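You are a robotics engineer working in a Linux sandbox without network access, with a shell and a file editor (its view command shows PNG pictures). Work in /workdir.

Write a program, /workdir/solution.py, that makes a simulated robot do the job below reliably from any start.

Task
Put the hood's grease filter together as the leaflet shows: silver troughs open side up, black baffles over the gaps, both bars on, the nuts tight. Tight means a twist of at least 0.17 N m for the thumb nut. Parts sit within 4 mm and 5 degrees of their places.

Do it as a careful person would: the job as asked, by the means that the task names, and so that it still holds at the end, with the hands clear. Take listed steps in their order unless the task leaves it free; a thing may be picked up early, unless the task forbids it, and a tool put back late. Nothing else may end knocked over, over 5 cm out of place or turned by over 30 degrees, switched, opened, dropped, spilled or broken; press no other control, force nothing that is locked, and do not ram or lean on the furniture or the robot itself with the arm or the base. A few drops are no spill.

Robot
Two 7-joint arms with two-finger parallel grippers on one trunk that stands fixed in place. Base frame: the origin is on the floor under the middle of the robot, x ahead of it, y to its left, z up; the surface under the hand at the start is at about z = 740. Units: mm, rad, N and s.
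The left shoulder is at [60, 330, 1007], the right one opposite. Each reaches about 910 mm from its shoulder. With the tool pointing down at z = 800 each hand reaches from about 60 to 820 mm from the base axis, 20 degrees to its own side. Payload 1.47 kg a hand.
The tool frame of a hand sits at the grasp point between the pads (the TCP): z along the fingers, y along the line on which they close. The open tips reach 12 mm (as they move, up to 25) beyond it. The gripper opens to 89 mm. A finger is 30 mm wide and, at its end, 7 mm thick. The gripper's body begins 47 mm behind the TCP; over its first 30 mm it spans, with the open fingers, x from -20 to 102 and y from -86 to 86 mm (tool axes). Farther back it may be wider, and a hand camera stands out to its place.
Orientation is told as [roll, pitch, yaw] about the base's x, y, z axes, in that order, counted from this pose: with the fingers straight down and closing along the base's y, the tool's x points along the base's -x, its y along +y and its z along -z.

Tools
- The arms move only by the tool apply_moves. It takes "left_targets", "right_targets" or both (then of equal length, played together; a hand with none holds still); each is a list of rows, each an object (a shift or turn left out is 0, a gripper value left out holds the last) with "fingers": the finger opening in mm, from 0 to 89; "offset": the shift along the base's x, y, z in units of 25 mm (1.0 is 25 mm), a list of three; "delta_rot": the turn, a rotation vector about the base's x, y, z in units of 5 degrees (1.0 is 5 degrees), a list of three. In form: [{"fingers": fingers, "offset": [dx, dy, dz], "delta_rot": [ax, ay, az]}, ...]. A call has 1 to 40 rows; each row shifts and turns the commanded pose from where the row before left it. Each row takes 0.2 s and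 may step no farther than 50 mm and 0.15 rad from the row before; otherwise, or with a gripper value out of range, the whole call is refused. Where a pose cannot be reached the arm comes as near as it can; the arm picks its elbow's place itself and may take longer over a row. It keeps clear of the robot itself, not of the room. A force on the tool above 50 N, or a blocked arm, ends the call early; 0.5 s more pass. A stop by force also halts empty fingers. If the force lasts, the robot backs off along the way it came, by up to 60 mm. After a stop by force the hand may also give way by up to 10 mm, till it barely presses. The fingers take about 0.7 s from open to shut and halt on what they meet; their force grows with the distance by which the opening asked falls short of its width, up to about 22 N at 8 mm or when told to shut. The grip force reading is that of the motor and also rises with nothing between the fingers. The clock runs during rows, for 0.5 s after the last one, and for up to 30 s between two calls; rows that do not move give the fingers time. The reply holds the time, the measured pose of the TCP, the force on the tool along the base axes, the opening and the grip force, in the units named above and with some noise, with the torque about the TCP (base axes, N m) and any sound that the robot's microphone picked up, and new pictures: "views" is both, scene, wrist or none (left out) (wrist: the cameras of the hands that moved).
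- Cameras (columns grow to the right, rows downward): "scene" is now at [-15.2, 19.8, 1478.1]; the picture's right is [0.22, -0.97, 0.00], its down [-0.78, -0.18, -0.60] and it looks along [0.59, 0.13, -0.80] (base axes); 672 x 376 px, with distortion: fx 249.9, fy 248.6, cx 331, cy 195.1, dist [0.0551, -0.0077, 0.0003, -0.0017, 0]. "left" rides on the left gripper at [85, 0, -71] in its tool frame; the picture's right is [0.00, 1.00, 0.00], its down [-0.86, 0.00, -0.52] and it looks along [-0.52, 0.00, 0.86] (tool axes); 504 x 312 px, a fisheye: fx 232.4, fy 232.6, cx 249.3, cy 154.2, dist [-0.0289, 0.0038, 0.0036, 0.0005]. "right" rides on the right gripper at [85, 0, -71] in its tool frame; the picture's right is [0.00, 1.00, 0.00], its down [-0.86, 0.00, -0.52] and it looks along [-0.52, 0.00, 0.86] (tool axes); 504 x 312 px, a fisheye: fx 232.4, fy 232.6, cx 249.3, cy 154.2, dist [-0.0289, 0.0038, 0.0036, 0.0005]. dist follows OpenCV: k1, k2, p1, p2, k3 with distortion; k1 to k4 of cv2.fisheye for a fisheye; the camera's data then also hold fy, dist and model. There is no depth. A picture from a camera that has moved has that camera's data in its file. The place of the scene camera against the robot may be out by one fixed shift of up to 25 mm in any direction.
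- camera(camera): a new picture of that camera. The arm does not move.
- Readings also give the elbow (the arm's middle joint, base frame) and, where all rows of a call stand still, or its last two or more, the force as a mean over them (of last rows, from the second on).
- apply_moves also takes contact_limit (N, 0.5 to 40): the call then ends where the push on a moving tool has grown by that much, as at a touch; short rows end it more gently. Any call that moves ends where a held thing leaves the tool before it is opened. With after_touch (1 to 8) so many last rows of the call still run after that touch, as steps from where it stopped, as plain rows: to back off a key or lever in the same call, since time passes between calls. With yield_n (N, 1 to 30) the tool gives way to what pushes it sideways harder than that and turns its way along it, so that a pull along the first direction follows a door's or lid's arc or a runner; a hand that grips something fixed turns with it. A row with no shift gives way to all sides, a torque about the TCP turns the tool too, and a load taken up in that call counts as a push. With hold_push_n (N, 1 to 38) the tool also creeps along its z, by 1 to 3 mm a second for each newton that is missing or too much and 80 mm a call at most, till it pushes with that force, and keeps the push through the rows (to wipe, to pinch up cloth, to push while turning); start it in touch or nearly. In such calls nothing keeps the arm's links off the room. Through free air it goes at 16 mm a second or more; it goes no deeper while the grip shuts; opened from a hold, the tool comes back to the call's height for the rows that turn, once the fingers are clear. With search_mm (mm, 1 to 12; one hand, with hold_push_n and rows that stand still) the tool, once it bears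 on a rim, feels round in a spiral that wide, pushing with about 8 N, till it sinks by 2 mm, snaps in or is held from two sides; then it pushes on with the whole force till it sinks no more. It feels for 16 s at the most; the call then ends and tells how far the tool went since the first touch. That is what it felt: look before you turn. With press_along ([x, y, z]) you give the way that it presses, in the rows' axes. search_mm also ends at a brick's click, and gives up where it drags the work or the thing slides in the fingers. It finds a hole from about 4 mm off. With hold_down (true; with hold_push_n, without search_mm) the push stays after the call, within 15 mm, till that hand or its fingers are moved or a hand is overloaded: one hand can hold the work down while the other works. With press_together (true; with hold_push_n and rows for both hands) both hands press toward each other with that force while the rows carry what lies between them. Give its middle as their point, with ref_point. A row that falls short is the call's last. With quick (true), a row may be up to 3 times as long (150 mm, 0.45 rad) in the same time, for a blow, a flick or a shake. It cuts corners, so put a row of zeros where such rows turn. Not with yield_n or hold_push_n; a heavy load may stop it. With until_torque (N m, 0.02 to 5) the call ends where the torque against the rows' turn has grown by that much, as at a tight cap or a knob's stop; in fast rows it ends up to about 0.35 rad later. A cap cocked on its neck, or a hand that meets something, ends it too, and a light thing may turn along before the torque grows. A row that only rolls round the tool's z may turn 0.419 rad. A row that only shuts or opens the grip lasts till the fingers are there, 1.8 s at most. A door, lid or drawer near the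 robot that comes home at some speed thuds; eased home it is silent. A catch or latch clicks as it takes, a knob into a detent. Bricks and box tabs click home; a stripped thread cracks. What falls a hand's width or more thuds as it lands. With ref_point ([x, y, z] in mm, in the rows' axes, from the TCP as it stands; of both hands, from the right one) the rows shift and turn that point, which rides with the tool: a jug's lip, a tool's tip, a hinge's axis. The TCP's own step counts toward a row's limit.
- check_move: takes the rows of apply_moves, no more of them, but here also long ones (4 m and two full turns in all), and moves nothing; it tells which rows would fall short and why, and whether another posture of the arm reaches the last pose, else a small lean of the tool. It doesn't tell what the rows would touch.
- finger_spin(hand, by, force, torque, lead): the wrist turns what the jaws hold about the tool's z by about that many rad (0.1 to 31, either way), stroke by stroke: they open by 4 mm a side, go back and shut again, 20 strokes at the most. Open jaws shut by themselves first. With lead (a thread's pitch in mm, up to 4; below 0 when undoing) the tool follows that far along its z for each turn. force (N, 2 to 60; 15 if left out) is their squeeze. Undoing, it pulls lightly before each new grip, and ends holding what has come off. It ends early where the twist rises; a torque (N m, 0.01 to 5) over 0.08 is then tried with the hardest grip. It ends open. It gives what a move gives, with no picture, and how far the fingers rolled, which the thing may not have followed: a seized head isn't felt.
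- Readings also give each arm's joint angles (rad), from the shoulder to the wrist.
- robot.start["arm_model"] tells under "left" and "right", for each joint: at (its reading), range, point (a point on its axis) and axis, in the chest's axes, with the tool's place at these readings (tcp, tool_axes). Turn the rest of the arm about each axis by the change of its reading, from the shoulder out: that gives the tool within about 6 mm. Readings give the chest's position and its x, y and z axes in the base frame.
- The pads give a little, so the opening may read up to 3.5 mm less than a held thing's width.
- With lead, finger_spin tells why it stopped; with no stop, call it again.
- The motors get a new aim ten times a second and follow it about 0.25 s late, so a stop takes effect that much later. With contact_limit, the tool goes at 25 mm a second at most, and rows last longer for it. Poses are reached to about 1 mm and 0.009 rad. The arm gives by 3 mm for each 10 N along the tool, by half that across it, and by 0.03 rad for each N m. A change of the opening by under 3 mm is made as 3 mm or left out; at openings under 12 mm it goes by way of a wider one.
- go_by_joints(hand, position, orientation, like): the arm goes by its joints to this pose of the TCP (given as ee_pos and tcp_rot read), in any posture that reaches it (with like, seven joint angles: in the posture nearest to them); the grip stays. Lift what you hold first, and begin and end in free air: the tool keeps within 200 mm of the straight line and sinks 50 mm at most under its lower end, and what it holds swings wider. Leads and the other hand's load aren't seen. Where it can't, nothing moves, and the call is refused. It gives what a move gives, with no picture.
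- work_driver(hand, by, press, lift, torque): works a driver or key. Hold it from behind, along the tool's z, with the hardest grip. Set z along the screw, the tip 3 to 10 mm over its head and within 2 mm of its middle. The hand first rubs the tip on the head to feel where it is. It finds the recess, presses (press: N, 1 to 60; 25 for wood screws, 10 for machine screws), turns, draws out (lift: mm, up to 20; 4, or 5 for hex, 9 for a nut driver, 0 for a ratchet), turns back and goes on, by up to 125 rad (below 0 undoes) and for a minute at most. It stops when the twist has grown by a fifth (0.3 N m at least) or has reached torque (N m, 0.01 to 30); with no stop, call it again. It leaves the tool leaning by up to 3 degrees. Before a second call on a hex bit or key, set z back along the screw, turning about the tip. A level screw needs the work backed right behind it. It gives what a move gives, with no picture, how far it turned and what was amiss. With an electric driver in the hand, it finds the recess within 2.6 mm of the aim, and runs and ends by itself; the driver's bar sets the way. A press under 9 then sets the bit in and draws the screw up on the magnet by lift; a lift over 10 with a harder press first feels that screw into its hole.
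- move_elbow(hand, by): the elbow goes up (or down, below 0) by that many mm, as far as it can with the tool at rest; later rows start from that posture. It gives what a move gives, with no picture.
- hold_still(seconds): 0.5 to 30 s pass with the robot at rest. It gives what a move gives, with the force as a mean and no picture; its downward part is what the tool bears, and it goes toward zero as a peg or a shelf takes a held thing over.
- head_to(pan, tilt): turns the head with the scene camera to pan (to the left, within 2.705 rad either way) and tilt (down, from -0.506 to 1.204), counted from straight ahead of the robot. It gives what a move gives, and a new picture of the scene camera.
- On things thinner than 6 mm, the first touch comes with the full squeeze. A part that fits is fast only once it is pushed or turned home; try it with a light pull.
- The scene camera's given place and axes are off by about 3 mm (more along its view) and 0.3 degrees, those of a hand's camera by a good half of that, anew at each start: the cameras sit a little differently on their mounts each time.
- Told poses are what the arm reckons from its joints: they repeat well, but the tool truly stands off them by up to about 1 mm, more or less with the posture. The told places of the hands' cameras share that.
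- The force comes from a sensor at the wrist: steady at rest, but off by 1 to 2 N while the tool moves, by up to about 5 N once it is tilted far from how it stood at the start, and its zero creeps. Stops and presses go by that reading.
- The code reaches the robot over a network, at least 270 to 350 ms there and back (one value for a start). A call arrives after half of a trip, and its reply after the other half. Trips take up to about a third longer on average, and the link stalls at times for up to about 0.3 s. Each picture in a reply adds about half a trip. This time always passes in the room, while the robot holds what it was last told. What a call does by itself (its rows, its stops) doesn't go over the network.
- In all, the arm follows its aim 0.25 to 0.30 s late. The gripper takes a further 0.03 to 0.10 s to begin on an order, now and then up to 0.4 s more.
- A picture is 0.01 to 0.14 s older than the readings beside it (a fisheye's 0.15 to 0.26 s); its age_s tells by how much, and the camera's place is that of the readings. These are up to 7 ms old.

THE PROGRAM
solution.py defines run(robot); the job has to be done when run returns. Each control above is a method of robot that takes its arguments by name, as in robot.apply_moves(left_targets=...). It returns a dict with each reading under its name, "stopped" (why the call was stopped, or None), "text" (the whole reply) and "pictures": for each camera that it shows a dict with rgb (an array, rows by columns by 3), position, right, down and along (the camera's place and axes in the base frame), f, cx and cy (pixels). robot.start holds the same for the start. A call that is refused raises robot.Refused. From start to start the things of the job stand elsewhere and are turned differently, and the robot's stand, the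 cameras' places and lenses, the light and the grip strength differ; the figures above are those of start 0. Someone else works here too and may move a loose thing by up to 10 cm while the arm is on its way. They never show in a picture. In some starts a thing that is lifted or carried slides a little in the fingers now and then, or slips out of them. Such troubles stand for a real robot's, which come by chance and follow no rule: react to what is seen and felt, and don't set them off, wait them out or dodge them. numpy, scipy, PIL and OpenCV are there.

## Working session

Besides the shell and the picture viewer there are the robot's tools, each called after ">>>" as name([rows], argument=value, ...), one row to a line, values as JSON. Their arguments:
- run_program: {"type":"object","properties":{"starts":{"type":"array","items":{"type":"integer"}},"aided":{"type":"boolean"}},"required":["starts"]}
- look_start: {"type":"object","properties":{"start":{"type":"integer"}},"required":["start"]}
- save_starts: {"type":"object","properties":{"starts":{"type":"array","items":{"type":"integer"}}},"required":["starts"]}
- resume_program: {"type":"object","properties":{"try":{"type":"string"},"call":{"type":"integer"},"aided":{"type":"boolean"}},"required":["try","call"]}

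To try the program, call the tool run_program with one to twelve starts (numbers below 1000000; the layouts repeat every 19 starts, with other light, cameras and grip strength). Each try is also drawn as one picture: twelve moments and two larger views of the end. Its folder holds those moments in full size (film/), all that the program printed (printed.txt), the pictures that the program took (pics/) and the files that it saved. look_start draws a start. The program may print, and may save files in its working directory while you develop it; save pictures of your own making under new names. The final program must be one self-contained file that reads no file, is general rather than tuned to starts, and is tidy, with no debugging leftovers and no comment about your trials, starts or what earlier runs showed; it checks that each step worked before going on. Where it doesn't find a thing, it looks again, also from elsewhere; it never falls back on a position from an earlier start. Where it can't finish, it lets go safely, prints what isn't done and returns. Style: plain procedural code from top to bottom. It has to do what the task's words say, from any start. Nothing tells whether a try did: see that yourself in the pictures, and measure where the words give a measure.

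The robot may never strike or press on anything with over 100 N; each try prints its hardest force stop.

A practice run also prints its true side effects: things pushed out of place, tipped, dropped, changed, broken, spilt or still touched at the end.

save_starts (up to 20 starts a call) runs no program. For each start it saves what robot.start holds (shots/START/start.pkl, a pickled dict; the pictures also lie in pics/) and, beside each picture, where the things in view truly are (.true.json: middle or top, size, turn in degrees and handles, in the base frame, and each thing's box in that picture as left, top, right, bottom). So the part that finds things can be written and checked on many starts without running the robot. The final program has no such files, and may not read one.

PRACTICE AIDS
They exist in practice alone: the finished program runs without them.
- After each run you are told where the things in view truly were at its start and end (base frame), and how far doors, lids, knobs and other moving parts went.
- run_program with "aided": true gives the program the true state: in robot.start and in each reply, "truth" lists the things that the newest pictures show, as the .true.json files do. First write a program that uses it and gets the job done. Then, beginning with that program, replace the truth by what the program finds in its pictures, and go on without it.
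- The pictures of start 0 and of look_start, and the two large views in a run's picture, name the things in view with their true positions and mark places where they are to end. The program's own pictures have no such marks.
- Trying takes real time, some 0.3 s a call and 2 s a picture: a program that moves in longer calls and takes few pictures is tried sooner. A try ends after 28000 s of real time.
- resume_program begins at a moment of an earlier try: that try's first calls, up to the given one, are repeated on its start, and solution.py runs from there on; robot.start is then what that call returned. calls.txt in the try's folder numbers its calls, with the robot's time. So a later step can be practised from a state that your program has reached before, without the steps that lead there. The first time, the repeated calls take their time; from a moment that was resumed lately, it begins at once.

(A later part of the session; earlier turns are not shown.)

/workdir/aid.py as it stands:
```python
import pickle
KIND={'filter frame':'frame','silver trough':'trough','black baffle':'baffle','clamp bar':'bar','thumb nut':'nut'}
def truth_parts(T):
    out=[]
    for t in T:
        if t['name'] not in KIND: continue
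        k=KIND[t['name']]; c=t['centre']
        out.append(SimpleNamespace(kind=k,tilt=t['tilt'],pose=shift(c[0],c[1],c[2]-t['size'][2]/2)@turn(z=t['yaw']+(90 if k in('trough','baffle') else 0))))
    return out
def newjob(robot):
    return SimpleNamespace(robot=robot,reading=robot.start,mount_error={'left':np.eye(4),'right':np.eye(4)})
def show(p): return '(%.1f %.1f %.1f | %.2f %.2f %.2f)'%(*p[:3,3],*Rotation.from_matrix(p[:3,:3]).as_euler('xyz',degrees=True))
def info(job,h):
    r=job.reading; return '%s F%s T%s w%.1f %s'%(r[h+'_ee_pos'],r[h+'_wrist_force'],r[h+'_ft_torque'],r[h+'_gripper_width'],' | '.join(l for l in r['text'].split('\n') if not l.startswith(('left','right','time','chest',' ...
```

```bash
cd /workdir; cat dev.py; cat ds.py | head -40
```

```text
import glob,json,pickle,os,sys
for _f in sorted(glob.glob('/workdir/src/*.py')): exec(compile(open(_f).read(),_f,'exec'))
def loadpic(path):
    p=json.load(open(path+'.json')); p['rgb']=cv2.imread(path+'.png')[:,:,::-1].copy(); return p
def save(name,ims,cols=2):
    H=max(i.shape[0] for i in ims); W=max(i.shape[1] for i in ims); rows=(len(ims)+cols-1)//cols
    M=np.zeros((rows*H,cols*W,3),np.uint8)
    for k,i in enumerate(ims): M[k//cols*H:k//cols*H+i.shape[0],k%cols*W:k%cols*W+i.shape[1]]=i
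    cv2.imwrite('/workdir/tmp/'+name,M[:,:,::-1])
def draw(view,parts,s=2,mask=False,label=''):
    im=cv2.resize(view.rgb,None,fx=s,fy=s,interpolation=cv2.INTER_CUBIC)
    if mask:
        for c in cv2.findContours(cv2.resize(view.open,None,fx=s,fy=s),cv2.RETR_LIST,cv2.CHAIN_APPROX_NONE)[0]: cv2.drawContours(im,[c],0,(0,255,255),1)
    col={'frame':(0,255,0),'trough':(0,200,255),'baffle':(255,0,255),'bar':(255,255,0),'nut':(255,0,0)}
    for k,pose in parts:
        e=edges_from(k,(inverse(pose)@view.camera)[:3,3]); uv=project(view,carry(pose,e[:,:3]))
        for u in uv[in_sight(view,uv)]:
            x,y=int((u[0]+.5)*s),int((u[1]+.5)*s); im[y:y+1+(s>=2),x:x+1+(s>=2)]=col.get(k,(255,255,255))
    cv2.putText(im,label,(3,14),0,0.45,(0,255,0),1)
    return im
DATA={int(p.split('start')[1].split('/')[0]):p for p in sorted(glob.glob('/workdir/runs/*/data.pkl'))}
def data(n): return pickle.load(open(DATA[n],'rb'))
def views_of(L): return [make_view(p,w,np.eye(4)) for h,p,w,t in L]
exec(open('/workdir/aid.py').read())
def put(im,txt):
    im=im.copy(); cv2.putText(im,str(txt),(3,14),0,0.45,(0,255,0),1); return im
def match(parts,pose,kinds,tol=6):
    for p in parts:
        if p.kind in kinds and apart(p.pose,pose)<tol and (p.kind=='nut' or abs((yaw_of(p.pose)-yaw_of(pose)+90)%180-90)<3): return p
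def balanced(D):
    V=views_of(D['survey']); W=[]
    for h in (0,1):
        px=np.vstack([v.log[v.open>0][::20] for v in V[5*h:5*h+5]]); px=px[px[:,0]>np.median(px[:,0])]; u=px[:,0]-px[:,1]
        g=px[u<np.percentile(u,50)]; w=np.median(g-g[:,1:2],0); W.append(w)
        for v in V[5*h:5*h+5]: v.log=v.log-w
    return V,W
def patch(v,c,r=30,s=3,parts=()):
    u=project(v,np.array(c,float)); im=draw(v,parts,s) if parts else cv2.resize(v.rgb,None,fx=s,fy=s,interpolation=cv2.INTER_CUBIC)
    return cv2.getRectSubPix(im,(2*r*s,2*r*s),(float(u[0]*s),float(u[1]*s)))
import re
def P6(s):
    v=[float(x) for x in re.findall(r'-?\d+\.?\d*',s)]; p=shift(*v[:3]); p[:3,:3]=Rotation.from_euler('xyz',v[3:6],degrees=True).as_matrix(); return p
def mounts(run):
    return {l.split()[3]:P6(l[l.index('('):l.index(')')]) for l in open('/workdir/runs/%s/log.txt'%run) if ' cal ' in l}
def rv(run,n,w):
    f=glob.glob('/workdir/runs/%s/pics/%03d_*.png'%(run,n))[0][:-4]; return make_view(loadpic(f),w,mounts(run)[f.split('_')[-1]])
def picmap(run):
    calls=[int(l.split()[0]) for l in open('/workdir/runs/%s/calls.txt'%run) if l.split()[3]=='camera']
    files=sorted((f[:-4] for f in glob.glob('/workdir/runs/%s/pics/*.png'%run) if '/000_' not in f),key=lambda f:int(f.split('/')[-1].split('_')[0]))
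    return dict(zip(calls,files))
def rv(run,n,w):
    f=picmap(run)[n]; return make_view(loadpic(f),w,mounts(run).get(f.split('_')[-1],np.eye(4)))
exec(open('/workdir/dev.py').read())
def events(run,kind):
    """examine triples with flat true pose, and hold views"""
    L=open('/workdir/runs/%s/log.txt'%run).read().split('\n'); pm=picmap(run); calls=sorted(pm); E=[];H=[]
    for l in L:
        w=l.split()
        if len(w)>4 and w[2]=='examine' and w[4]==kind and 'err[' in l:
            n=int(w[0]); pose=P6(l[l.index('('):l.index(')')]); err=np.array([float(x) for x in re.findall(r'-?\d+\.?\d*',l[l.index('err[')+4:l.index(']')])]); t=int(w[-1][1:])
            if np.abs(err).max()>8: continue
            c=carry(pose,(0,0,{'trough':8,'baffle':7,'bar':11,'nut':7.5}[kind]))-err
            E.append(SimpleNamespace(run=run,n=n,calls=[k for k in calls if k<=n][-3:],pose=pose,centre=c,tilt=t,score=float(w[-1-len(l[l.index('err['):].split())])))
        if len(w)>4 and w[2]=='examine': last=w[4]
        if len(w)>4 and w[2]=='hold' and last==kind: H.append(SimpleNamespace(run=run,n=int(w[0]),hold=P6(l[l.index('('):l.index(')')])@FINGERS_DOWN))
    return E,H
```

```bash
cd /workdir && cat > tap2.py <<'EOF'
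import glob,re,sys,numpy as np
S=[]
for f in sorted(glob.glob('/workdir/runs/02[2-9]_*/log.txt')+glob.glob('/workdir/runs/03*/log.txt')):
    L=open(f).read().split('\n'); taps=[]
    for l in L:
        w=l.split()
        if len(w)<3: continue
        if w[2]=='examine': hand=w[3]
        if w[2]=='tap':
            v=[float(x) for x in re.findall(r'-?\d+\.?\d*',l[l.index('['):])]
            taps.append(v)
        if w[2] in('spin','SETBACK') and taps:
            S.append((f.split('/')[-2],int(w[0]),hand,np.array(taps),l)); taps=[]
if __name__=='__main__':
    for run,n,hand,T,l in S:
        top=T[:,2].max()
        m=re.search(r'rolled: ([\d.]+) \| strokes: (\d+)(.*)',l)
        print(run[2:].replace('_start','s'),n,hand[0],'%.1f'%top,' '.join('(%.1f,%.1f)%.1f%s'%(t[0],t[1],top-t[2],('F%.1f,%.1f,%.1f'%tuple(t[3:6]) if len(t)>5 and t[5]<-1.5 else '')) for t in T[:12]),'|',(m.group(1)+m.group(3)[:30]) if m else l[10:40])
EOF
python3 tap2.py
```

```text
2s1 795 l 777.7 (3.0,0.0)0.3 (0.0,0.0)0.3 (-0.8,0.0)0.2 (0.8,0.0)1.0 (-0.4,-0.7)0.0 (-0.4,0.7)0.1 (0.4,-0.7)0.6 (0.4,0.7)1.0 (-1.2,-0.7)0.1 (-1.2,0.7)0.1 (1.2,-0.7)1.7 (1.2,0.7)3.3 | 17.628
2s1 834 r 777.1 (3.0,0.0)0.0 (0.0,0.0)2.8F0.7,-0.4,-2.9 | 19.722
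2s1 897 r 777.6 (3.0,0.0)0.0 (0.0,0.0)0.5 (-0.8,0.0)0.7 (0.8,0.0)2.7F0.7,-0.2,-2.1 | 19.548
2s1 938 r 777.5 (3.0,0.0)0.0 (0.0,0.0)2.8 | 19.722
3s11 476 r 778.2 (3.0,0.0)0.2 (0.0,0.0)0.6 (-0.8,0.0)0.0 (0.8,0.0)1.1 (1.6,0.0)3.2F0.3,0.8,-3.4 | 19.722
3s11 509 r 778.1 (3.0,0.0)0.0 (0.0,0.0)2.9 | 20.246
3s11 564 l 777.6 (3.0,0.0)0.0 (0.0,0.0)2.9 | 17.628
3s11 631 l 777.7 (3.0,0.0)0.0 (0.0,0.0)0.2 (-0.8,0.0)0.3 (0.8,0.0)3.0 | 18.151
3s13 384 r 778.3 (3.0,0.0)0.5 (0.0,0.0)0.7 (-0.8,0.0)0.0 (0.8,0.0)3.3 | 19.722
3s13 426 r 777.8 (3.0,0.0)0.3 (0.0,0.0)0.3 (-0.8,0.0)0.0 (0.8,0.0)3.3 | 20.071
3s13 482 r 778.3 (3.0,0.0)0.0 (0.0,0.0)3.2 | 19.722
3s13 564 l 777.8 (3.0,0.0)0.0 (0.0,0.0)0.1 (-0.8,0.0)0.0 (0.8,0.0)0.2 (-0.4,0.7)0.7 (0.4,0.7)0.1 (-1.2,0.7)0.1 (0.0,1.4)3.1 | 17.628
3s14 533 r 777.9 (3.0,0.0)0.0 (0.0,0.0)3.1 | 19.722
3s14 606 r 778.0 (3.0,0.0)0.3 (0.0,0.0)1.3 (-0.8,0.0)0.0 (0.8,0.0)3.1 | 20.071
3s14 652 r 777.8 (3.0,0.0)0.0 (0.0,0.0)0.7 (-0.8,0.0)0.0 (0.8,0.0)3.0 | 19.373
3s17 635 r 777.7 (3.0,0.0)0.0 (0.0,0.0)1.7 (-0.8,0.0)0.0 (0.8,0.0)3.0 | 19.897
3s17 690 l 777.5 (3.0,0.0)0.2 (0.0,0.0)0.0 (-0.8,0.0)0.1 (0.8,0.0)0.2 (-0.4,0.7)0.1 (-0.4,-0.7)3.2 | 17.453
3s17 737 l 779.9 (3.0,0.0)0.0 (0.0,0.0)0.1 (-0.8,0.0)1.4 (-1.6,0.0)3.5 | 17.104
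3s17 786 l 778.3 (3.0,0.0)0.0 (0.0,0.0)0.2 (-0.8,0.0)0.7 (-0.4,0.7)0.2 (-0.4,-0.7)3.3 | 17.628
3s2 385 r 778.3 (3.0,0.0)0.0 (0.0,0.0)3.0 | 19.897
3s2 432 r 778.0 (3.0,0.0)0.0 (0.0,0.0)1.3 (-0.8,0.0)0.3 (0.8,0.0)3.3 | 20.071
3s2 468 r 778.3 (3.0,0.0)0.0 (0.0,0.0)3.2 | 19.548
3s2 536 l 778.1 (3.0,0.0)0.0 (0.0,0.0)0.5 (-0.8,0.0)0.0 (0.8,0.0)1.5 (1.6,0.0)3.1F-1.0,0.1,-3.4 | 17.628
3s4 526 l 777.6 (3.0,0.0)0.0 (0.0,0.0)3.2 | 17.628
3s4 587 r 778.3 (3.0,0.0)0.2 (0.0,0.0)0.4 (-0.8,0.0)0.1 (0.8,0.0)0.3 (-0.4,0.7)0.0 (-0.4,-0.7)1.4 (-0.8,-1.4)3.1 | 19.722
3s4 641 r 778.0 (3.0,0.0)0.0 (0.0,0.0)0.6 (-0.8,0.0)0.0 (0.8,0.0)1.0 (0.4,0.7)0.5 (1.2,0.7)3.1 | 19.548
3s4 676 r 777.8 (3.0,0.0)0.0 (0.0,0.0)3.1 | 19.722
3s5 430 r 778.3 (3.0,0.0)0.0 (0.0,0.0)3.1 | 19.722
3s5 472 r 778.2 (3.0,0.0)0.4 (0.0,0.0)0.6 (-0.8,0.0)0.0 (0.8,0.0)3.3 | 20.071
3s5 558 l 778.8 (3.0,0.0)0.0 (0.0,0.0)0.3 (-0.8,0.0)0.1 (0.8,0.0)1.2 (1.6,0.0)0.1 (1.2,0.7)0.3 (1.2,-0.7)0.0 (0.4,0.7)0.2 (0.4,-0.7)3.1 | 17.628
3s5 603 r 778.3 (3.0,0.0)0.0 (0.0,0.0)1.1 (-0.8,0.0)0.0 (0.8,0.0)3.0 | 19.024
3s8 529 l 778.6 (3.0,0.0)0.0 (0.0,0.0)3.0 | 17.453
3s8 570 r 777.8 (3.0,0.0)0.0 (0.0,0.0)1.1 (-0.8,0.0)0.1 (0.8,0.0)2.9 | 19.722
3s8 603 r 777.7 (3.0,0.0)0.0 (0.0,0.0)3.2 | 20.071
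3s8 647 r 778.1 (3.0,0.0)0.0 (0.0,0.0)1.1 (-0.8,0.0)0.8 (-0.4,0.7)2.0 | 19.548
4s0 509 l 777.5 (3.0,0.0)0.0 (0.0,0.0)0.3 (-0.8,0.0)0.0 (0.8,0.0)3.0 | 17.628
4s0 587 r 777.5 (3.0,0.0)0.0 (0.0,0.0)3.1 | 19.722
4s0 632 r 777.7 (3.0,0.0)0.0 (0.0,0.0)1.3 (-0.8,0.0)0.2 (0.8,0.0)3.3 | 20.071
4s0 677 r 777.8 (3.0,0.0)0.4 (0.0,0.0)0.5 (-0.8,0.0)0.0 (0.8,0.0)3.1 | 19.373
4s10 349 r 778.1 (3.0,0.0)0.0 (0.0,0.0)3.1 | 19.897
4s10 406 l 778.3 (3.0,0.0)0.0 (0.0,0.0)3.2 | 17.628
4s10 465 l 778.3 (3.0,0.0)0.0 (0.0,0.0)3.2 | 17.977
4s10 509 r 778.3 (3.0,0.0)0.0 (0.0,0.0)2.0 (-0.8,0.0)2.9F-1.1,0.2,-2.9 | 19.373
4s12 453 r 777.9 (3.0,0.0)0.0 (0.0,0.0)3.1 | 19.897
4s12 489 r 777.8 (3.0,0.0)0.0 (0.0,0.0)3.0 | 19.548
4s12 522 r 778.1 (3.0,0.0)0.0 (0.0,0.0)3.1 | 19.373
4s12 557 l 778.1 (3.0,0.0)0.0 (0.0,0.0)3.1 | 17.628
4s14 524 r 777.4 (3.0,0.0)0.0 (0.0,0.0)1.0 (-0.8,0.0)1.2 (-0.4,0.7)1.4 (-1.2,0.7)0.3 (-0.8,1.4)0.3 (0.4,0.7)2.9 | 19.373
4s14 608 l 778.0 (3.0,0.0)0.0 (0.0,0.0)0.9 (-0.8,0.0)1.6 (-0.4,0.7)0.3 (-0.4,-0.7)0.8 (-1.2,-0.7)0.8 (-1.6,0.0)0.2 (-1.2,0.7)0.4 (-0.8,-1.4)3.0F0.4,-0.2,-3.6 | 1.745 | stopped: the grip shut on n
4s14 666 r 778.0 (3.0,0.0)0.0 (0.0,0.0)3.1 | 20.071
4s14 712 r 778.0 (3.0,0.0)0.0 (0.0,0.0)0.2 (-0.8,0.0)0.0 (0.8,0.0)3.2 | 19.373
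4s15 443 l 777.8 (3.0,0.0)0.0 (0.0,0.0)0.5 (-0.8,0.0)2.9 | 17.453
4s15 486 r 778.3 (3.0,0.0)0.0 (0.0,0.0)0.8 (-0.8,0.0)0.1 (0.8,0.0)3.3 | 19.722
4s15 528 r 778.1 (3.0,0.0)0.0 (0.0,0.0)0.9 (-0.8,0.0)0.0 (0.8,0.0)2.9 | 20.071
4s15 602 r 778.0 (3.0,0.0)0.0 (0.0,0.0)0.6 (-0.8,0.0)1.1 (-0.4,0.7)0.2 (-0.4,-0.7)1.0 (-1.2,-0.7)0.1 (-1.6,0.0)0.0 (-0.8,-1.4)0.1 (0.4,-0.7)1.2 (0.0,-1.4)1.3 (0.8,-1.4)3.3 | 19.548
4s16 418 r 778.5 (3.0,0.0)0.0 (0.0,0.0)3.2 | 19.897
4s16 453 r 777.9 (3.0,0.0)0.0 (0.0,0.0)3.1 | 19.548
4s16 488 r 777.9 (3.0,0.0)0.0 (0.0,0.0)2.8 | 19.373
4s16 535 l 777.7 (3.0,0.0)0.0 (0.0,0.0)0.5 (-0.8,0.0)0.4 (-0.4,0.7)3.0 | 17.628
4s17 588 r 777.5 (3.0,0.0)0.0 (0.0,0.0)1.1 (-0.8,0.0)0.1 (0.8,0.0)2.9 | 19.897
4s17 623 l 777.5 (3.0,0.0)0.0 (0.0,0.0)3.2 | 17.453
4s17 657 l 777.9 (3.0,0.0)0.0 (0.0,0.0)3.0F0.6,0.5,-2.6 | 17.104
4s17 690 l 781.7 (3.0,0.0)0.0 (0.0,0.0)2.9 | 17.628
4s18 379 r 778.4 (3.0,0.0)0.0 (0.0,0.0)1.7 (-0.8,0.0)0.5 (-0.4,0.7)0.2 (-0.4,-0.7)2.9 | 19.897
4s18 440 r 778.2 (3.0,0.0)0.0 (0.0,0.0)0.7 (-0.8,0.0)2.9F-0.5,-0.4,-5.6 | 19.548
4s18 475 l 777.9 (3.0,0.0)0.0 (0.0,0.0)2.4 | 17.628
4s18 511 l 778.0 (3.0,0.0)0.0 (0.0,0.0)3.2 | 17.977
4s3 503 r 777.9 (3.0,0.0)0.0 (0.0,0.0)0.3 (-0.8,0.0)2.9F1.8,-0.7,-5.0 | 4.014 | stopped: the grip shut on n
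4s3 560 r 778.3 (3.0,0.0)0.0 (0.0,0.0)3.2 | 19.722
4s3 597 r 778.0 (3.0,0.0)0.0 (0.0,0.0)3.0 | 20.071
4s6 423 r 778.2 (3.0,0.0)0.0 (0.0,0.0)3.0 | 20.071
4s6 458 r 777.7 (3.0,0.0)0.0 (0.0,0.0)2.7 | 20.071
4s6 493 l 777.5 (3.0,0.0)0.0 (0.0,0.0)3.0 | 17.628
4s6 531 l 777.9 (3.0,0.0)0.0 (0.0,0.0)1.1 (-0.8,0.0)2.8 | 17.802
4s7 475 r 778.2 (3.0,0.0)0.0 (0.0,0.0)0.5 (-0.8,0.0)0.0 (0.8,0.0)0.2 (-0.4,0.7)0.1 (-0.4,-0.7)0.2 (0.4,0.7)0.3 (0.4,-0.7)0.9 (1.2,-0.7)3.0F0.0,0.3,-4.9 | 19.722
4s7 663 r 778.2 (3.0,0.0)3.3 (0.0,0.0)0.0 (-0.8,0.0)0.2 (0.8,0.0)0.1 (-0.4,0.7)0.1 (-0.4,-0.7)0.1 (0.4,0.7)0.1 (0.4,-0.7)0.0 (-1.2,0.7)0.1 (-1.2,-0.7)0.2 (1.2,0.7)0.2 (1.2,-0.7)0.1 |  SETBACK the nut does not find
4s7 758 l 777.6 (3.0,0.0)0.0 (0.0,0.0)0.4 (-0.8,0.0)0.5 (-0.4,0.7)1.7 (-0.8,1.4)2.7 | 17.628
4s7 947 r 778.6 (3.0,0.0)3.4 (0.0,0.0)0.2 (-0.8,0.0)0.4 (0.8,0.0)0.1 (-0.4,0.7)0.0 (-0.4,-0.7)0.2 (0.4,0.7)0.4 (0.4,-0.7)0.5 (1.2,-0.7)0.3 (0.0,-1.4)0.6 (0.8,-1.4)0.3 (-0.8,-1.4)0.4 |  SETBACK the nut does not find
4s7 1002 l 777.8 (3.0,0.0)0.0 (0.0,0.0)3.0F1.5,-1.0,-2.2 | 17.279
4s7 1081 r 777.6 (3.0,0.0)0.0 (0.0,0.0)0.6 (-0.8,0.0)0.1 (0.8,0.0)0.9 (0.4,0.7)0.6 (1.2,0.7)1.0 (1.6,0.0)3.3 | 19.373
4s9 408 r 778.1 (3.0,0.0)0.0 (0.0,0.0)2.9 | 19.373
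4s9 454 r 777.9 (3.0,0.0)0.0 (0.0,0.0)0.3 (-0.8,0.0)0.2 (0.8,0.0)3.1 | 19.548
4s9 487 r 778.3 (3.0,0.0)0.0 (0.0,0.0)3.1F0.4,-1.4,-4.7 | 9.547
4s9 570 l 777.6 (3.0,0.0)3.2F2.0,-2.2,-3.9 (0.0,0.0)0.0 (-0.8,0.0)0.2 (0.8,0.0)0.2 (-0.4,0.7)0.1 (-0.4,-0.7)0.0 (0.4,0.7)0.1 (0.4,-0.7)0.6 (1.2,-0.7)1.6 (1.6,-1.4)0.6 (2.0,-0.7)3.1F1.1,-0.6,-2.1 | 17.628
```

```bash
cd /workdir && grep -E "^ (4[4-9][0-9]|5[0-3][0-9]) " runs/024_start7/log.txt | grep -v aim | cut -c1-170 | head -50; echo; grep -E "^ (7[6-9][0-9]|8[01][0-9]) " runs/024_start7/log.txt | grep -v aim | cut -c1-170 | head -22; echo;  grep -E "^ (49[0-9]|5[0-3][0-9]) " runs/024_start9/log.txt | grep -v aim | cut -c1-170 | head -22
```

```text
 441   782    hold (-0.8 -0.1 29.6 | -0.06 -0.03 0.00) 0.84
 441   782    frame (548.2 61.1 740.2 | -0.00 -0.00 4.76) 0.80 err[0.2 0.1 0.2] t0
 445   789    tap [3. 0.] 778.2 True [-0.6, -0.4, -0.2]
 448   793    tap [0. 0.] 777.7 True [-0.9, -0.6, -0.7]
 451   797    tap [-0.8  0. ] 778.2 True [-0.3, -0.2, -0.5]
 454   801    tap [0.8 0. ] 778.0 True [-0.3, -0.1, -0.3]
 459   807    tap [-0.4  0.7] 778.1 True [-0.1, 0.0, -0.4]
 464   813    tap [-0.4 -0.7] 778.0 True [-0.5, -0.2, -0.1]
 467   817    tap [0.4 0.7] 777.9 True [-0.2, 0.0, -0.4]
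 471   822    tap [ 0.4 -0.7] 777.3 True [-0.8, -0.4, -0.4]
 474   826    tap [ 1.2 -0.7] 775.2 True [0.0, 0.3, -4.9]
 475   890    spin [677.2, -14.3, 803.8] F[-0.1, -0.6, -0.7] T[0.07, -0.01, 0.02] w38.0 fingers rolled: 19.722 | strokes: 7
 476   950    spin [677.5, -13.5, 801.5] F[0.3, -0.6, -0.7] T[0.07, 0.06, 0.01] w38.0 fingers rolled: 15.708 | strokes: 6
 477   994    spin [677.5, -14.3, 800.5] F[0.5, -0.7, -1.1] T[0.09, 0.08, 0.02] w37.7 fingers rolled: 6.754 | strokes: 5 | stopped: the twist at the wrist rose to the tor
 483  1005    frame (547.9 61.0 740.5 | -0.00 -0.01 4.78) 0.78 err[-0.1  1.   0.5] t0
 483  1005    seat nut 1 (-0.5 -0.2 0.9 | 0.72 1.21 0.01) 0.79
 489  1020 examine right nut (506.1 -318.9 749.1 | 1.37 -1.24 -0.01) 0.93 err[0.9 0.9 1.6] t0
 490  1020    grip w25/38 room 5.0 shallow 0.0 exact 1 cost -10.5
 492  1027    near (505.9 -319.1 777.9 | 0.00 0.00 150.00) seen 0.77 0.8
 497  1035    shut [505.8, -318.7, 777.6] F[0.6, -0.8, -0.8] T[0.08, 0.09, 0.02] w24.7 
 502  1046    hold (-1.1 -0.0 29.8 | 0.01 -0.04 -0.00) 0.86
 502  1046    frame (548.5 61.6 740.2 | -0.00 0.00 4.55) 0.70 err[0.5 1.7 0.2] t0
 505  1051    tap [3. 0.] 774.9 True [0.7, 0.0, -0.5]
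 510  1058    tap [0. 0.] 778.2 True [0.7, -0.4, -0.6]
 515  1064    tap [-0.8  0. ] 778.0 True [0.7, -0.6, -0.7]
 519  1069    tap [0.8 0. ] 778.1 True [0.7, -0.4, -0.6]
 522  1073    tap [-0.4  0.7] 778.1 True [0.6, -0.5, -0.7]
 526  1078    tap [-0.4 -0.7] 778.1 True [0.9, -0.2, -0.7]
 531  1084    tap [0.4 0.7] 778.1 True [0.7, -0.6, -0.6]
 535  1089    tap [ 0.4 -0.7] 778.2 True [0.7, -0.3, -0.7]

 760  1578    spin [662.0, 153.6, 794.9] F[0.4, -0.1, -0.2] T[-0.02, 0.07, 0.0] w36.4 fingers rolled: 4.52 | strokes: 4 | stopped: the twist at the wrist rose to the torq
 766  1589    frame (546.3 59.4 739.9 | 0.00 -0.01 4.94) 0.82 err[ 1.3  1.4 -0.1] t0
 766  1589    seat nut 0 (-0.5 0.4 -0.4 | -0.36 -0.56 0.00) 0.85
 774  1608 examine right nut (477.4 -136.1 749.2 | 0.75 -2.31 -0.02) 0.84 err[1.1 0.8 1.6] t0
 775  1608    grip w25/38 room 5.0 shallow 0.0 exact 1 cost -10.5
 777  1614    near (476.8 -136.4 777.9 | 0.00 0.00 180.00) seen 0.85 0.3
 782  1622    shut [477.3, -136.5, 777.7] F[1.1, -0.9, 0.3] T[0.16, 0.1, 0.02] w24.4 
 787  1633    hold (-2.1 -0.0 29.8 | -0.01 0.09 -0.00) 0.91
 787  1633    frame (545.9 59.4 740.4 | -0.00 -0.00 4.93) 0.73 err[0.9 1.4 0.4] t0
 789  1638    tap [3. 0.] 775.2 True [0.3, -0.4, -0.1]
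 792  1641    tap [0. 0.] 778.4 True [0.9, -1.0, -0.4]
 797  1648    tap [-0.8  0. ] 778.2 True [0.7, -0.9, -0.3]
 802  1654    tap [0.8 0. ] 778.5 True [0.7, -0.9, 0.0]
 806  1658    tap [-0.4  0.7] 778.6 True [0.8, -0.9, -0.4]
 811  1664    tap [-0.4 -0.7] 778.4 True [0.7, -0.7, 0.0]
 816  1671    tap [0.4 0.7] 778.2 True [0.7, -1.1, 0.0]

 490  1364    spin [524.9, 63.6, 800.9] F[0.2, -0.7, -0.5] T[0.11, 0.05, -0.01] w37.6 fingers rolled: 7.732 | strokes: 5 | stopped: the twist at the wrist rose to the tor
 496  1378    frame (604.6 -62.8 740.3 | 0.00 -0.01 87.72) 0.83 err[-0.4  0.2  0.3] t0
 496  1378    seat nut 0 (0.0 -0.2 1.4 | -0.40 -0.65 0.00) 0.90
 504  1399 examine left nut (444.4 -64.0 740.5 | -5.99 1.39 -0.07) 0.94 err[-0.4 -0.2  1. ] t0
 505  1399    grip w25/38 room 5.0 shallow 0.0 exact 1 cost -10.5
 507  1403    near (444.6 -62.7 769.9 | 0.00 0.00 105.00) seen 0.88 0.2
 512  1411    shut [445.3, -62.6, 769.2] F[0.6, -0.8, -0.1] T[0.13, 0.08, -0.01] w24.0 
 517  1424    hold (-1.6 0.0 29.6 | 0.01 -0.31 -0.00) 0.87
 517  1424    frame (604.0 -62.9 740.8 | -0.00 -0.02 87.56) 0.77 err[-1.   0.1  0.8] t0
 521  1431    tap [3. 0.] 774.4 True [2.0, -2.2, -3.9]
 525  1437    tap [0. 0.] 777.6 True [0.5, -0.6, 0.1]
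 530  1444    tap [-0.8  0. ] 777.4 True [0.2, -0.5, 0.4]
 535  1451    tap [0.8 0. ] 777.4 True [0.5, -0.7, 0.0]
```

```bash
cd /workdir && sed -n '/^ 509/,$p' runs/024_start3/log.txt | grep -v aim | cut -c1-260 | sed -n '1,14p;42,62p'; echo; sed -n '/^ 614/,$p' runs/024_start14/log.txt | grep -v aim | cut -c1-260 | tail -22
```

```text
 509   943 SETBACK the nut does not get tight | [684.3, -28.1, 824.4] F[0.0, 1.0, 0.1] T[-0.13, 0.0, 0.02] w0.0 
 509   943    truth [('trough', [599.0, -13.0, 752.0], 97.0, 0), ('nut', [685.0, -32.0, 811.0], 45.0, 0)]
 532   980 stock frame (585.9 83.1 740.0 | 0.00 0.00 96.41) 0.88 ['0.88', '0.79', '0.70'] leaflet [900. 108.] 0.89 3
 532   980     trough 
 532   980     baffle 
 532   980     bar 
 532   980     nut (888,-230,744|0.90) (584,-104,753|0.90) (652,-32,762|0.90) (568,-192,744|0.90)
 540  1008 examine right nut (572.6 -190.1 748.7 | -0.68 0.96 -0.00) 0.91 err[-0.3 -0.   1.2] t0
 541  1008    grip w25/38 room 5.0 shallow 0.0 exact 1 cost -10.5
 543  1011    near (572.8 -189.9 777.9 | 0.00 0.00 -60.00) seen 0.86 0.3
 548  1020    shut [572.5, -189.8, 778.0] F[0.0, 0.3, -0.3] T[-0.04, 0.01, 0.03] w24.1 
 553  1034    hold (-0.6 0.1 29.8 | 0.04 -0.00 -0.00) 0.91
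 553  1034    frame (587.3 82.8 740.3 | 0.00 0.01 96.52) 0.85 err[-0.7  0.8  0.3] t0
 555  1038    tap [3. 0.] 778.3 True [0.1, 0.0, 0.2]
 640  1512     nut (890,-226,744|0.90) (648,-38,753|0.90)
 648  1540 examine right nut (648.4 -28.2 772.2 | -167.89 35.57 119.46) 0.87 err[0.1 0.3 0.2] t141
 654  1558 examine right nut (897.0 -229.8 740.1 | -1.63 0.61 -0.01) 0.95 err[0.1 0.4 0.6] t0
 654  1558 SETBACK no nut can be gripped where it lies | [864.9, -241.5, 838.2] F[0.5, 0.3, -0.1] T[-0.07, 0.06, 0.01] w88.8 
 654  1558    truth [('nut', [897.0, -230.0, 747.0], 94.0, 0)]
 677  1600 stock frame (585.5 81.0 740.0 | -0.00 -0.00 96.47) 0.96 ['0.96', '0.75', '0.73'] leaflet [900. 108.] 0.89 3
 677  1600     trough 
 677  1600     baffle 
 677  1600     bar 
 677  1600     nut (888,-226,744|0.90) (646,-38,762|0.90)
 685  1628 examine right nut (648.2 -28.0 771.9 | -167.60 36.73 119.61) 0.82 err[-0.   0.4  0. ] t141
 691  1646 examine right nut (896.2 -229.3 740.4 | -0.05 4.22 -0.01) 0.95 err[-0.3  0.7  0.9] t0
 691  1646 SETBACK no nut can be gripped where it lies | [862.7, -240.8, 838.6] F[0.5, 0.4, -0.3] T[-0.03, 0.03, 0.02] w88.8 
 691  1646    truth [('nut', [897.0, -230.0, 747.0], 94.0, 0)]
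 714  1685 stock frame (585.3 82.0 740.0 | 0.00 0.00 96.62) 0.87 ['0.87', '0.75', '0.70'] leaflet [900. 108.] 0.90 3
 714  1685     trough 
 714  1685     baffle 
 714  1685     bar 
 714  1685     nut (888,-228,744|0.90) (648,-38,753|0.90)
 722  1715 examine right nut (648.5 -28.1 772.3 | -167.99 34.76 119.40) 0.84 err[0.2 0.5 0.3] t141
 728  1733 examine right nut (896.2 -230.0 740.3 | -1.90 3.52 -0.04) 0.95 err[-0.3  0.2  0.8] t0

 813  2026     baffle 
 813  2026     bar 
 813  2026     nut (830,156,744|0.90)
 821  2053 examine left nut (839.2 163.1 755.4 | 179.67 -1.09 -180.00) 0.94 err[ 0.1 -1.9  0.9] t180
 821  2053 SETBACK no nut can be gripped where it lies | [818.9, 172.3, 835.5] F[-0.4, -0.1, 0.4] T[0.03, -0.05, 0.03] w88.8 
 821  2053    truth [('nut', [839.0, 165.0, 747.0], -67.0, 180)]
 844  2091 stock frame (611.7 42.7 740.0 | 0.00 0.00 91.78) 0.93 ['0.93', '0.83', '0.81'] leaflet [850.  46.] 0.96 3
 844  2091     trough 
 844  2091     baffle 
 844  2091     bar 
 844  2091     nut (830,158,744|0.90)
 852  2119 examine left nut (839.2 163.2 755.6 | 179.31 -1.40 -179.99) 0.93 err[-0.  -1.7  1.1] t180
 852  2119 SETBACK no nut can be gripped where it lies | [818.6, 174.0, 837.0] F[-0.3, 0.0, 0.6] T[0.02, -0.03, 0.03] w88.8 
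 852  2119    truth [('nut', [839.0, 165.0, 747.0], -67.0, 180)]
 875  2158 stock frame (612.0 41.1 740.0 | -0.00 -0.00 91.99) 0.92 ['0.92', '0.80', '0.71'] leaflet [850.  46.] 0.96 3
 875  2158     trough 
 875  2158     baffle 
 875  2158     bar 
 875  2158     nut (828,158,744|0.90)
 883  2187 examine left nut (839.2 163.4 755.5 | 179.27 -1.34 -179.99) 0.94 err[ 0.  -1.5  1. ] t180
 883  2187 SETBACK no nut can be gripped where it lies | [816.1, 173.8, 835.9] F[-0.2, 0.3, 0.4] T[-0.04, -0.02, 0.01] w88.8 
 883  2187    truth [('nut', [839.0, 165.0, 747.0], -67.0, 180)]
```

```bash
cd /workdir && ls runs/024_start3 runs/024_start3/film; grep -E "^ *61[0-9] " runs/024_start3/calls.txt | cut -c1-200; grep -E "^ *72[0-9] " runs/024_start14/calls.txt | cut -c1-200
```

```text
runs/024_start3:
calls.txt
film
film.png
log.txt
pics
printed.txt
solution.py

runs/024_start3/film:
00_0s.png
01_66s.png
02_119s.png
03_174s.png
04_270s.png
05_427s.png
06_656s.png
07_864s.png
08_1107s.png
09_1343s.png
10_1669s.png
11_2001s.png
610 1456.1 s apply_moves
611 1456.5 s camera
612 1465.2 s apply_moves
613 1465.7 s camera
614 1469.7 s apply_moves
615 1470.1 s camera
616 1474.1 s apply_moves
617 1474.4 s camera
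618 1476.5 s apply_moves
619 1480.4 s apply_moves
720 1829.5 s camera
721 1835.3 s apply_moves
722 1836.5 s go_by_joints
723 1843.1 s apply_moves
724 1843.4 s camera
725 1847.3 s apply_moves
726 1847.6 s camera
727 1851.4 s apply_moves
728 1851.7 s camera
729 1854.0 s apply_moves
```

```bash
cd /workdir && grep -E "^ +[0-9]+ +[0-9]+     nut" runs/024_start3/log.txt | head -4; grep -E "^ +[0-9]+ +[0-9]+     nut" runs/024_start14/log.txt | head -5; sed -n '/^ 222/,/^ 509/p' runs/024_start3/log.txt | grep -E "examine|grip|down|raked|slid|shut" | cut -c1-150 | tail -22
```

```text
  24    42     nut (886,-226,744|0.90) (586,-104,744|0.90) (584,-262,753|0.90) (570,-190,753|0.90)
 245   449     nut (888,-226,744|0.90) (586,-268,753|0.90) (586,-100,744|0.90) (574,-192,744|0.89)
 532   980     nut (888,-230,744|0.90) (584,-104,753|0.90) (652,-32,762|0.90) (568,-192,744|0.90)
 640  1512     nut (890,-226,744|0.90) (648,-38,753|0.90)
  24    39     nut (494,-228,744|0.90) (506,-334,744|0.90) (512,-168,744|0.90) (534,-276,744|0.84)
 287   466     nut (532,-276,753|0.90) (508,-336,744|0.90) (496,-230,744|0.90) (514,-170,744|0.90)
 371   614     nut (508,-336,744|0.90) (498,-228,753|0.90) (534,-276,753|0.90) (514,-170,744|0.90)
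 637  1318     nut (830,158,744|0.90) (450,-32,744|0.90) (450,42,744|0.78)
 751  1890     nut (832,158,744|0.90)
 350   630 examine left baffle (405.1 131.3 740.4 | 4.08 0.98 90.08) 0.80 err[-1.4 -0.6  0.4] t0
 351   630    grip w31/44 room 5.0 shallow 0.0 exact 1 cost -10.5
 356   640    shut [406.2, 116.8, 767.4] F[0.1, -0.4, -0.1] T[-0.07, 0.01, -0.03] w31.4 
 375   672 examine right baffle (825.9 -181.0 749.3 | -2.05 -0.82 90.30) 0.85 err[-0.4 -0.1  1.3] t0
 382   689    raked 90 [775.0, -182.0, 780.9] F[0.7, -0.7, 0.4] T[0.05, 0.01, 0.05] w39.6 
 390   701 examine right baffle (751.6 -179.7 749.0 | -1.86 0.07 89.12) 0.84 err[-0.6  0.3  1. ] t0
 391   701    grip w31/44 room 5.0 shallow 0.0 exact 1 cost -10.5
 396   711    shut [751.8, -164.6, 775.7] F[0.0, 0.4, -0.2] T[-0.07, 0.02, 0.02] w31.4 
 419   752 examine left bar (625.4 509.4 749.1 | -0.68 -0.40 4.62) 0.79 err[-1.7 -0.5  1.1] t0
 420   752    grip w12/24 room 2.5 shallow 0.0 exact 1 cost -6.8
 426   762    shut [625.0, 509.8, 779.8] F[0.2, -0.8, -0.1] T[0.15, 0.05, -0.03] w11.9 
 446   803 examine right bar (769.8 -322.3 748.7 | 0.54 -0.11 174.40) 0.86 err[-0.1  0.8  0.7] t0
 447   803    grip w12/24 room 2.5 shallow 0.0 exact 1 cost -6.8
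 452   813    shut [770.2, -322.4, 780.0] F[0.0, 0.1, -0.1] T[-0.03, -0.06, 0.02] w11.9 
 477   864 examine right nut (586.0 -267.8 748.7 | -0.02 1.81 -0.00) 0.91 err[-0.8  0.2  1.2] t0
 478   864    grip w25/38 room 5.0 shallow 0.0 exact 1 cost -10.5
 483   877    shut [586.3, -268.0, 777.4] F[0.0, 0.2, 0.2] T[-0.04, 0.03, 0.02] w24.1 
 503   929    spin [684.0, -27.6, 804.8] F[0.2, 0.5, 0.0] T[-0.08, 0.03, 0.02] w0.0 fingers rolled: 4.014 | strokes: 2 | stopped: the grip shut on not
 504   932    spin [684.0, -27.6, 804.8] F[0.2, 0.4, -0.1] T[-0.07, 0.04, 0.02] w0.0 fingers rolled: 0.0 | strokes: 0 | stopped: the jaws are shut, an
 505   934    spin [684.0, -27.6, 804.8] F[0.3, 0.4, 0.0] T[-0.07, 0.06, 0.02] w0.0 fingers rolled: 0.0 | strokes: 0 | stopped: the jaws are shut, and
 506   937    spin [684.0, -27.6, 804.8] F[0.3, 0.3, -0.1] T[-0.05, 0.05, 0.02] w0.0 fingers rolled: 0.0 | strokes: 0 | stopped: the jaws are shut, an
 507   939    spin [684.0, -27.6, 804.8] F[0.2, 0.5, -0.1] T[-0.09, 0.03, 0.03] w0.0 fingers rolled: 0.0 | strokes: 0 | stopped: the jaws are shut, an
```

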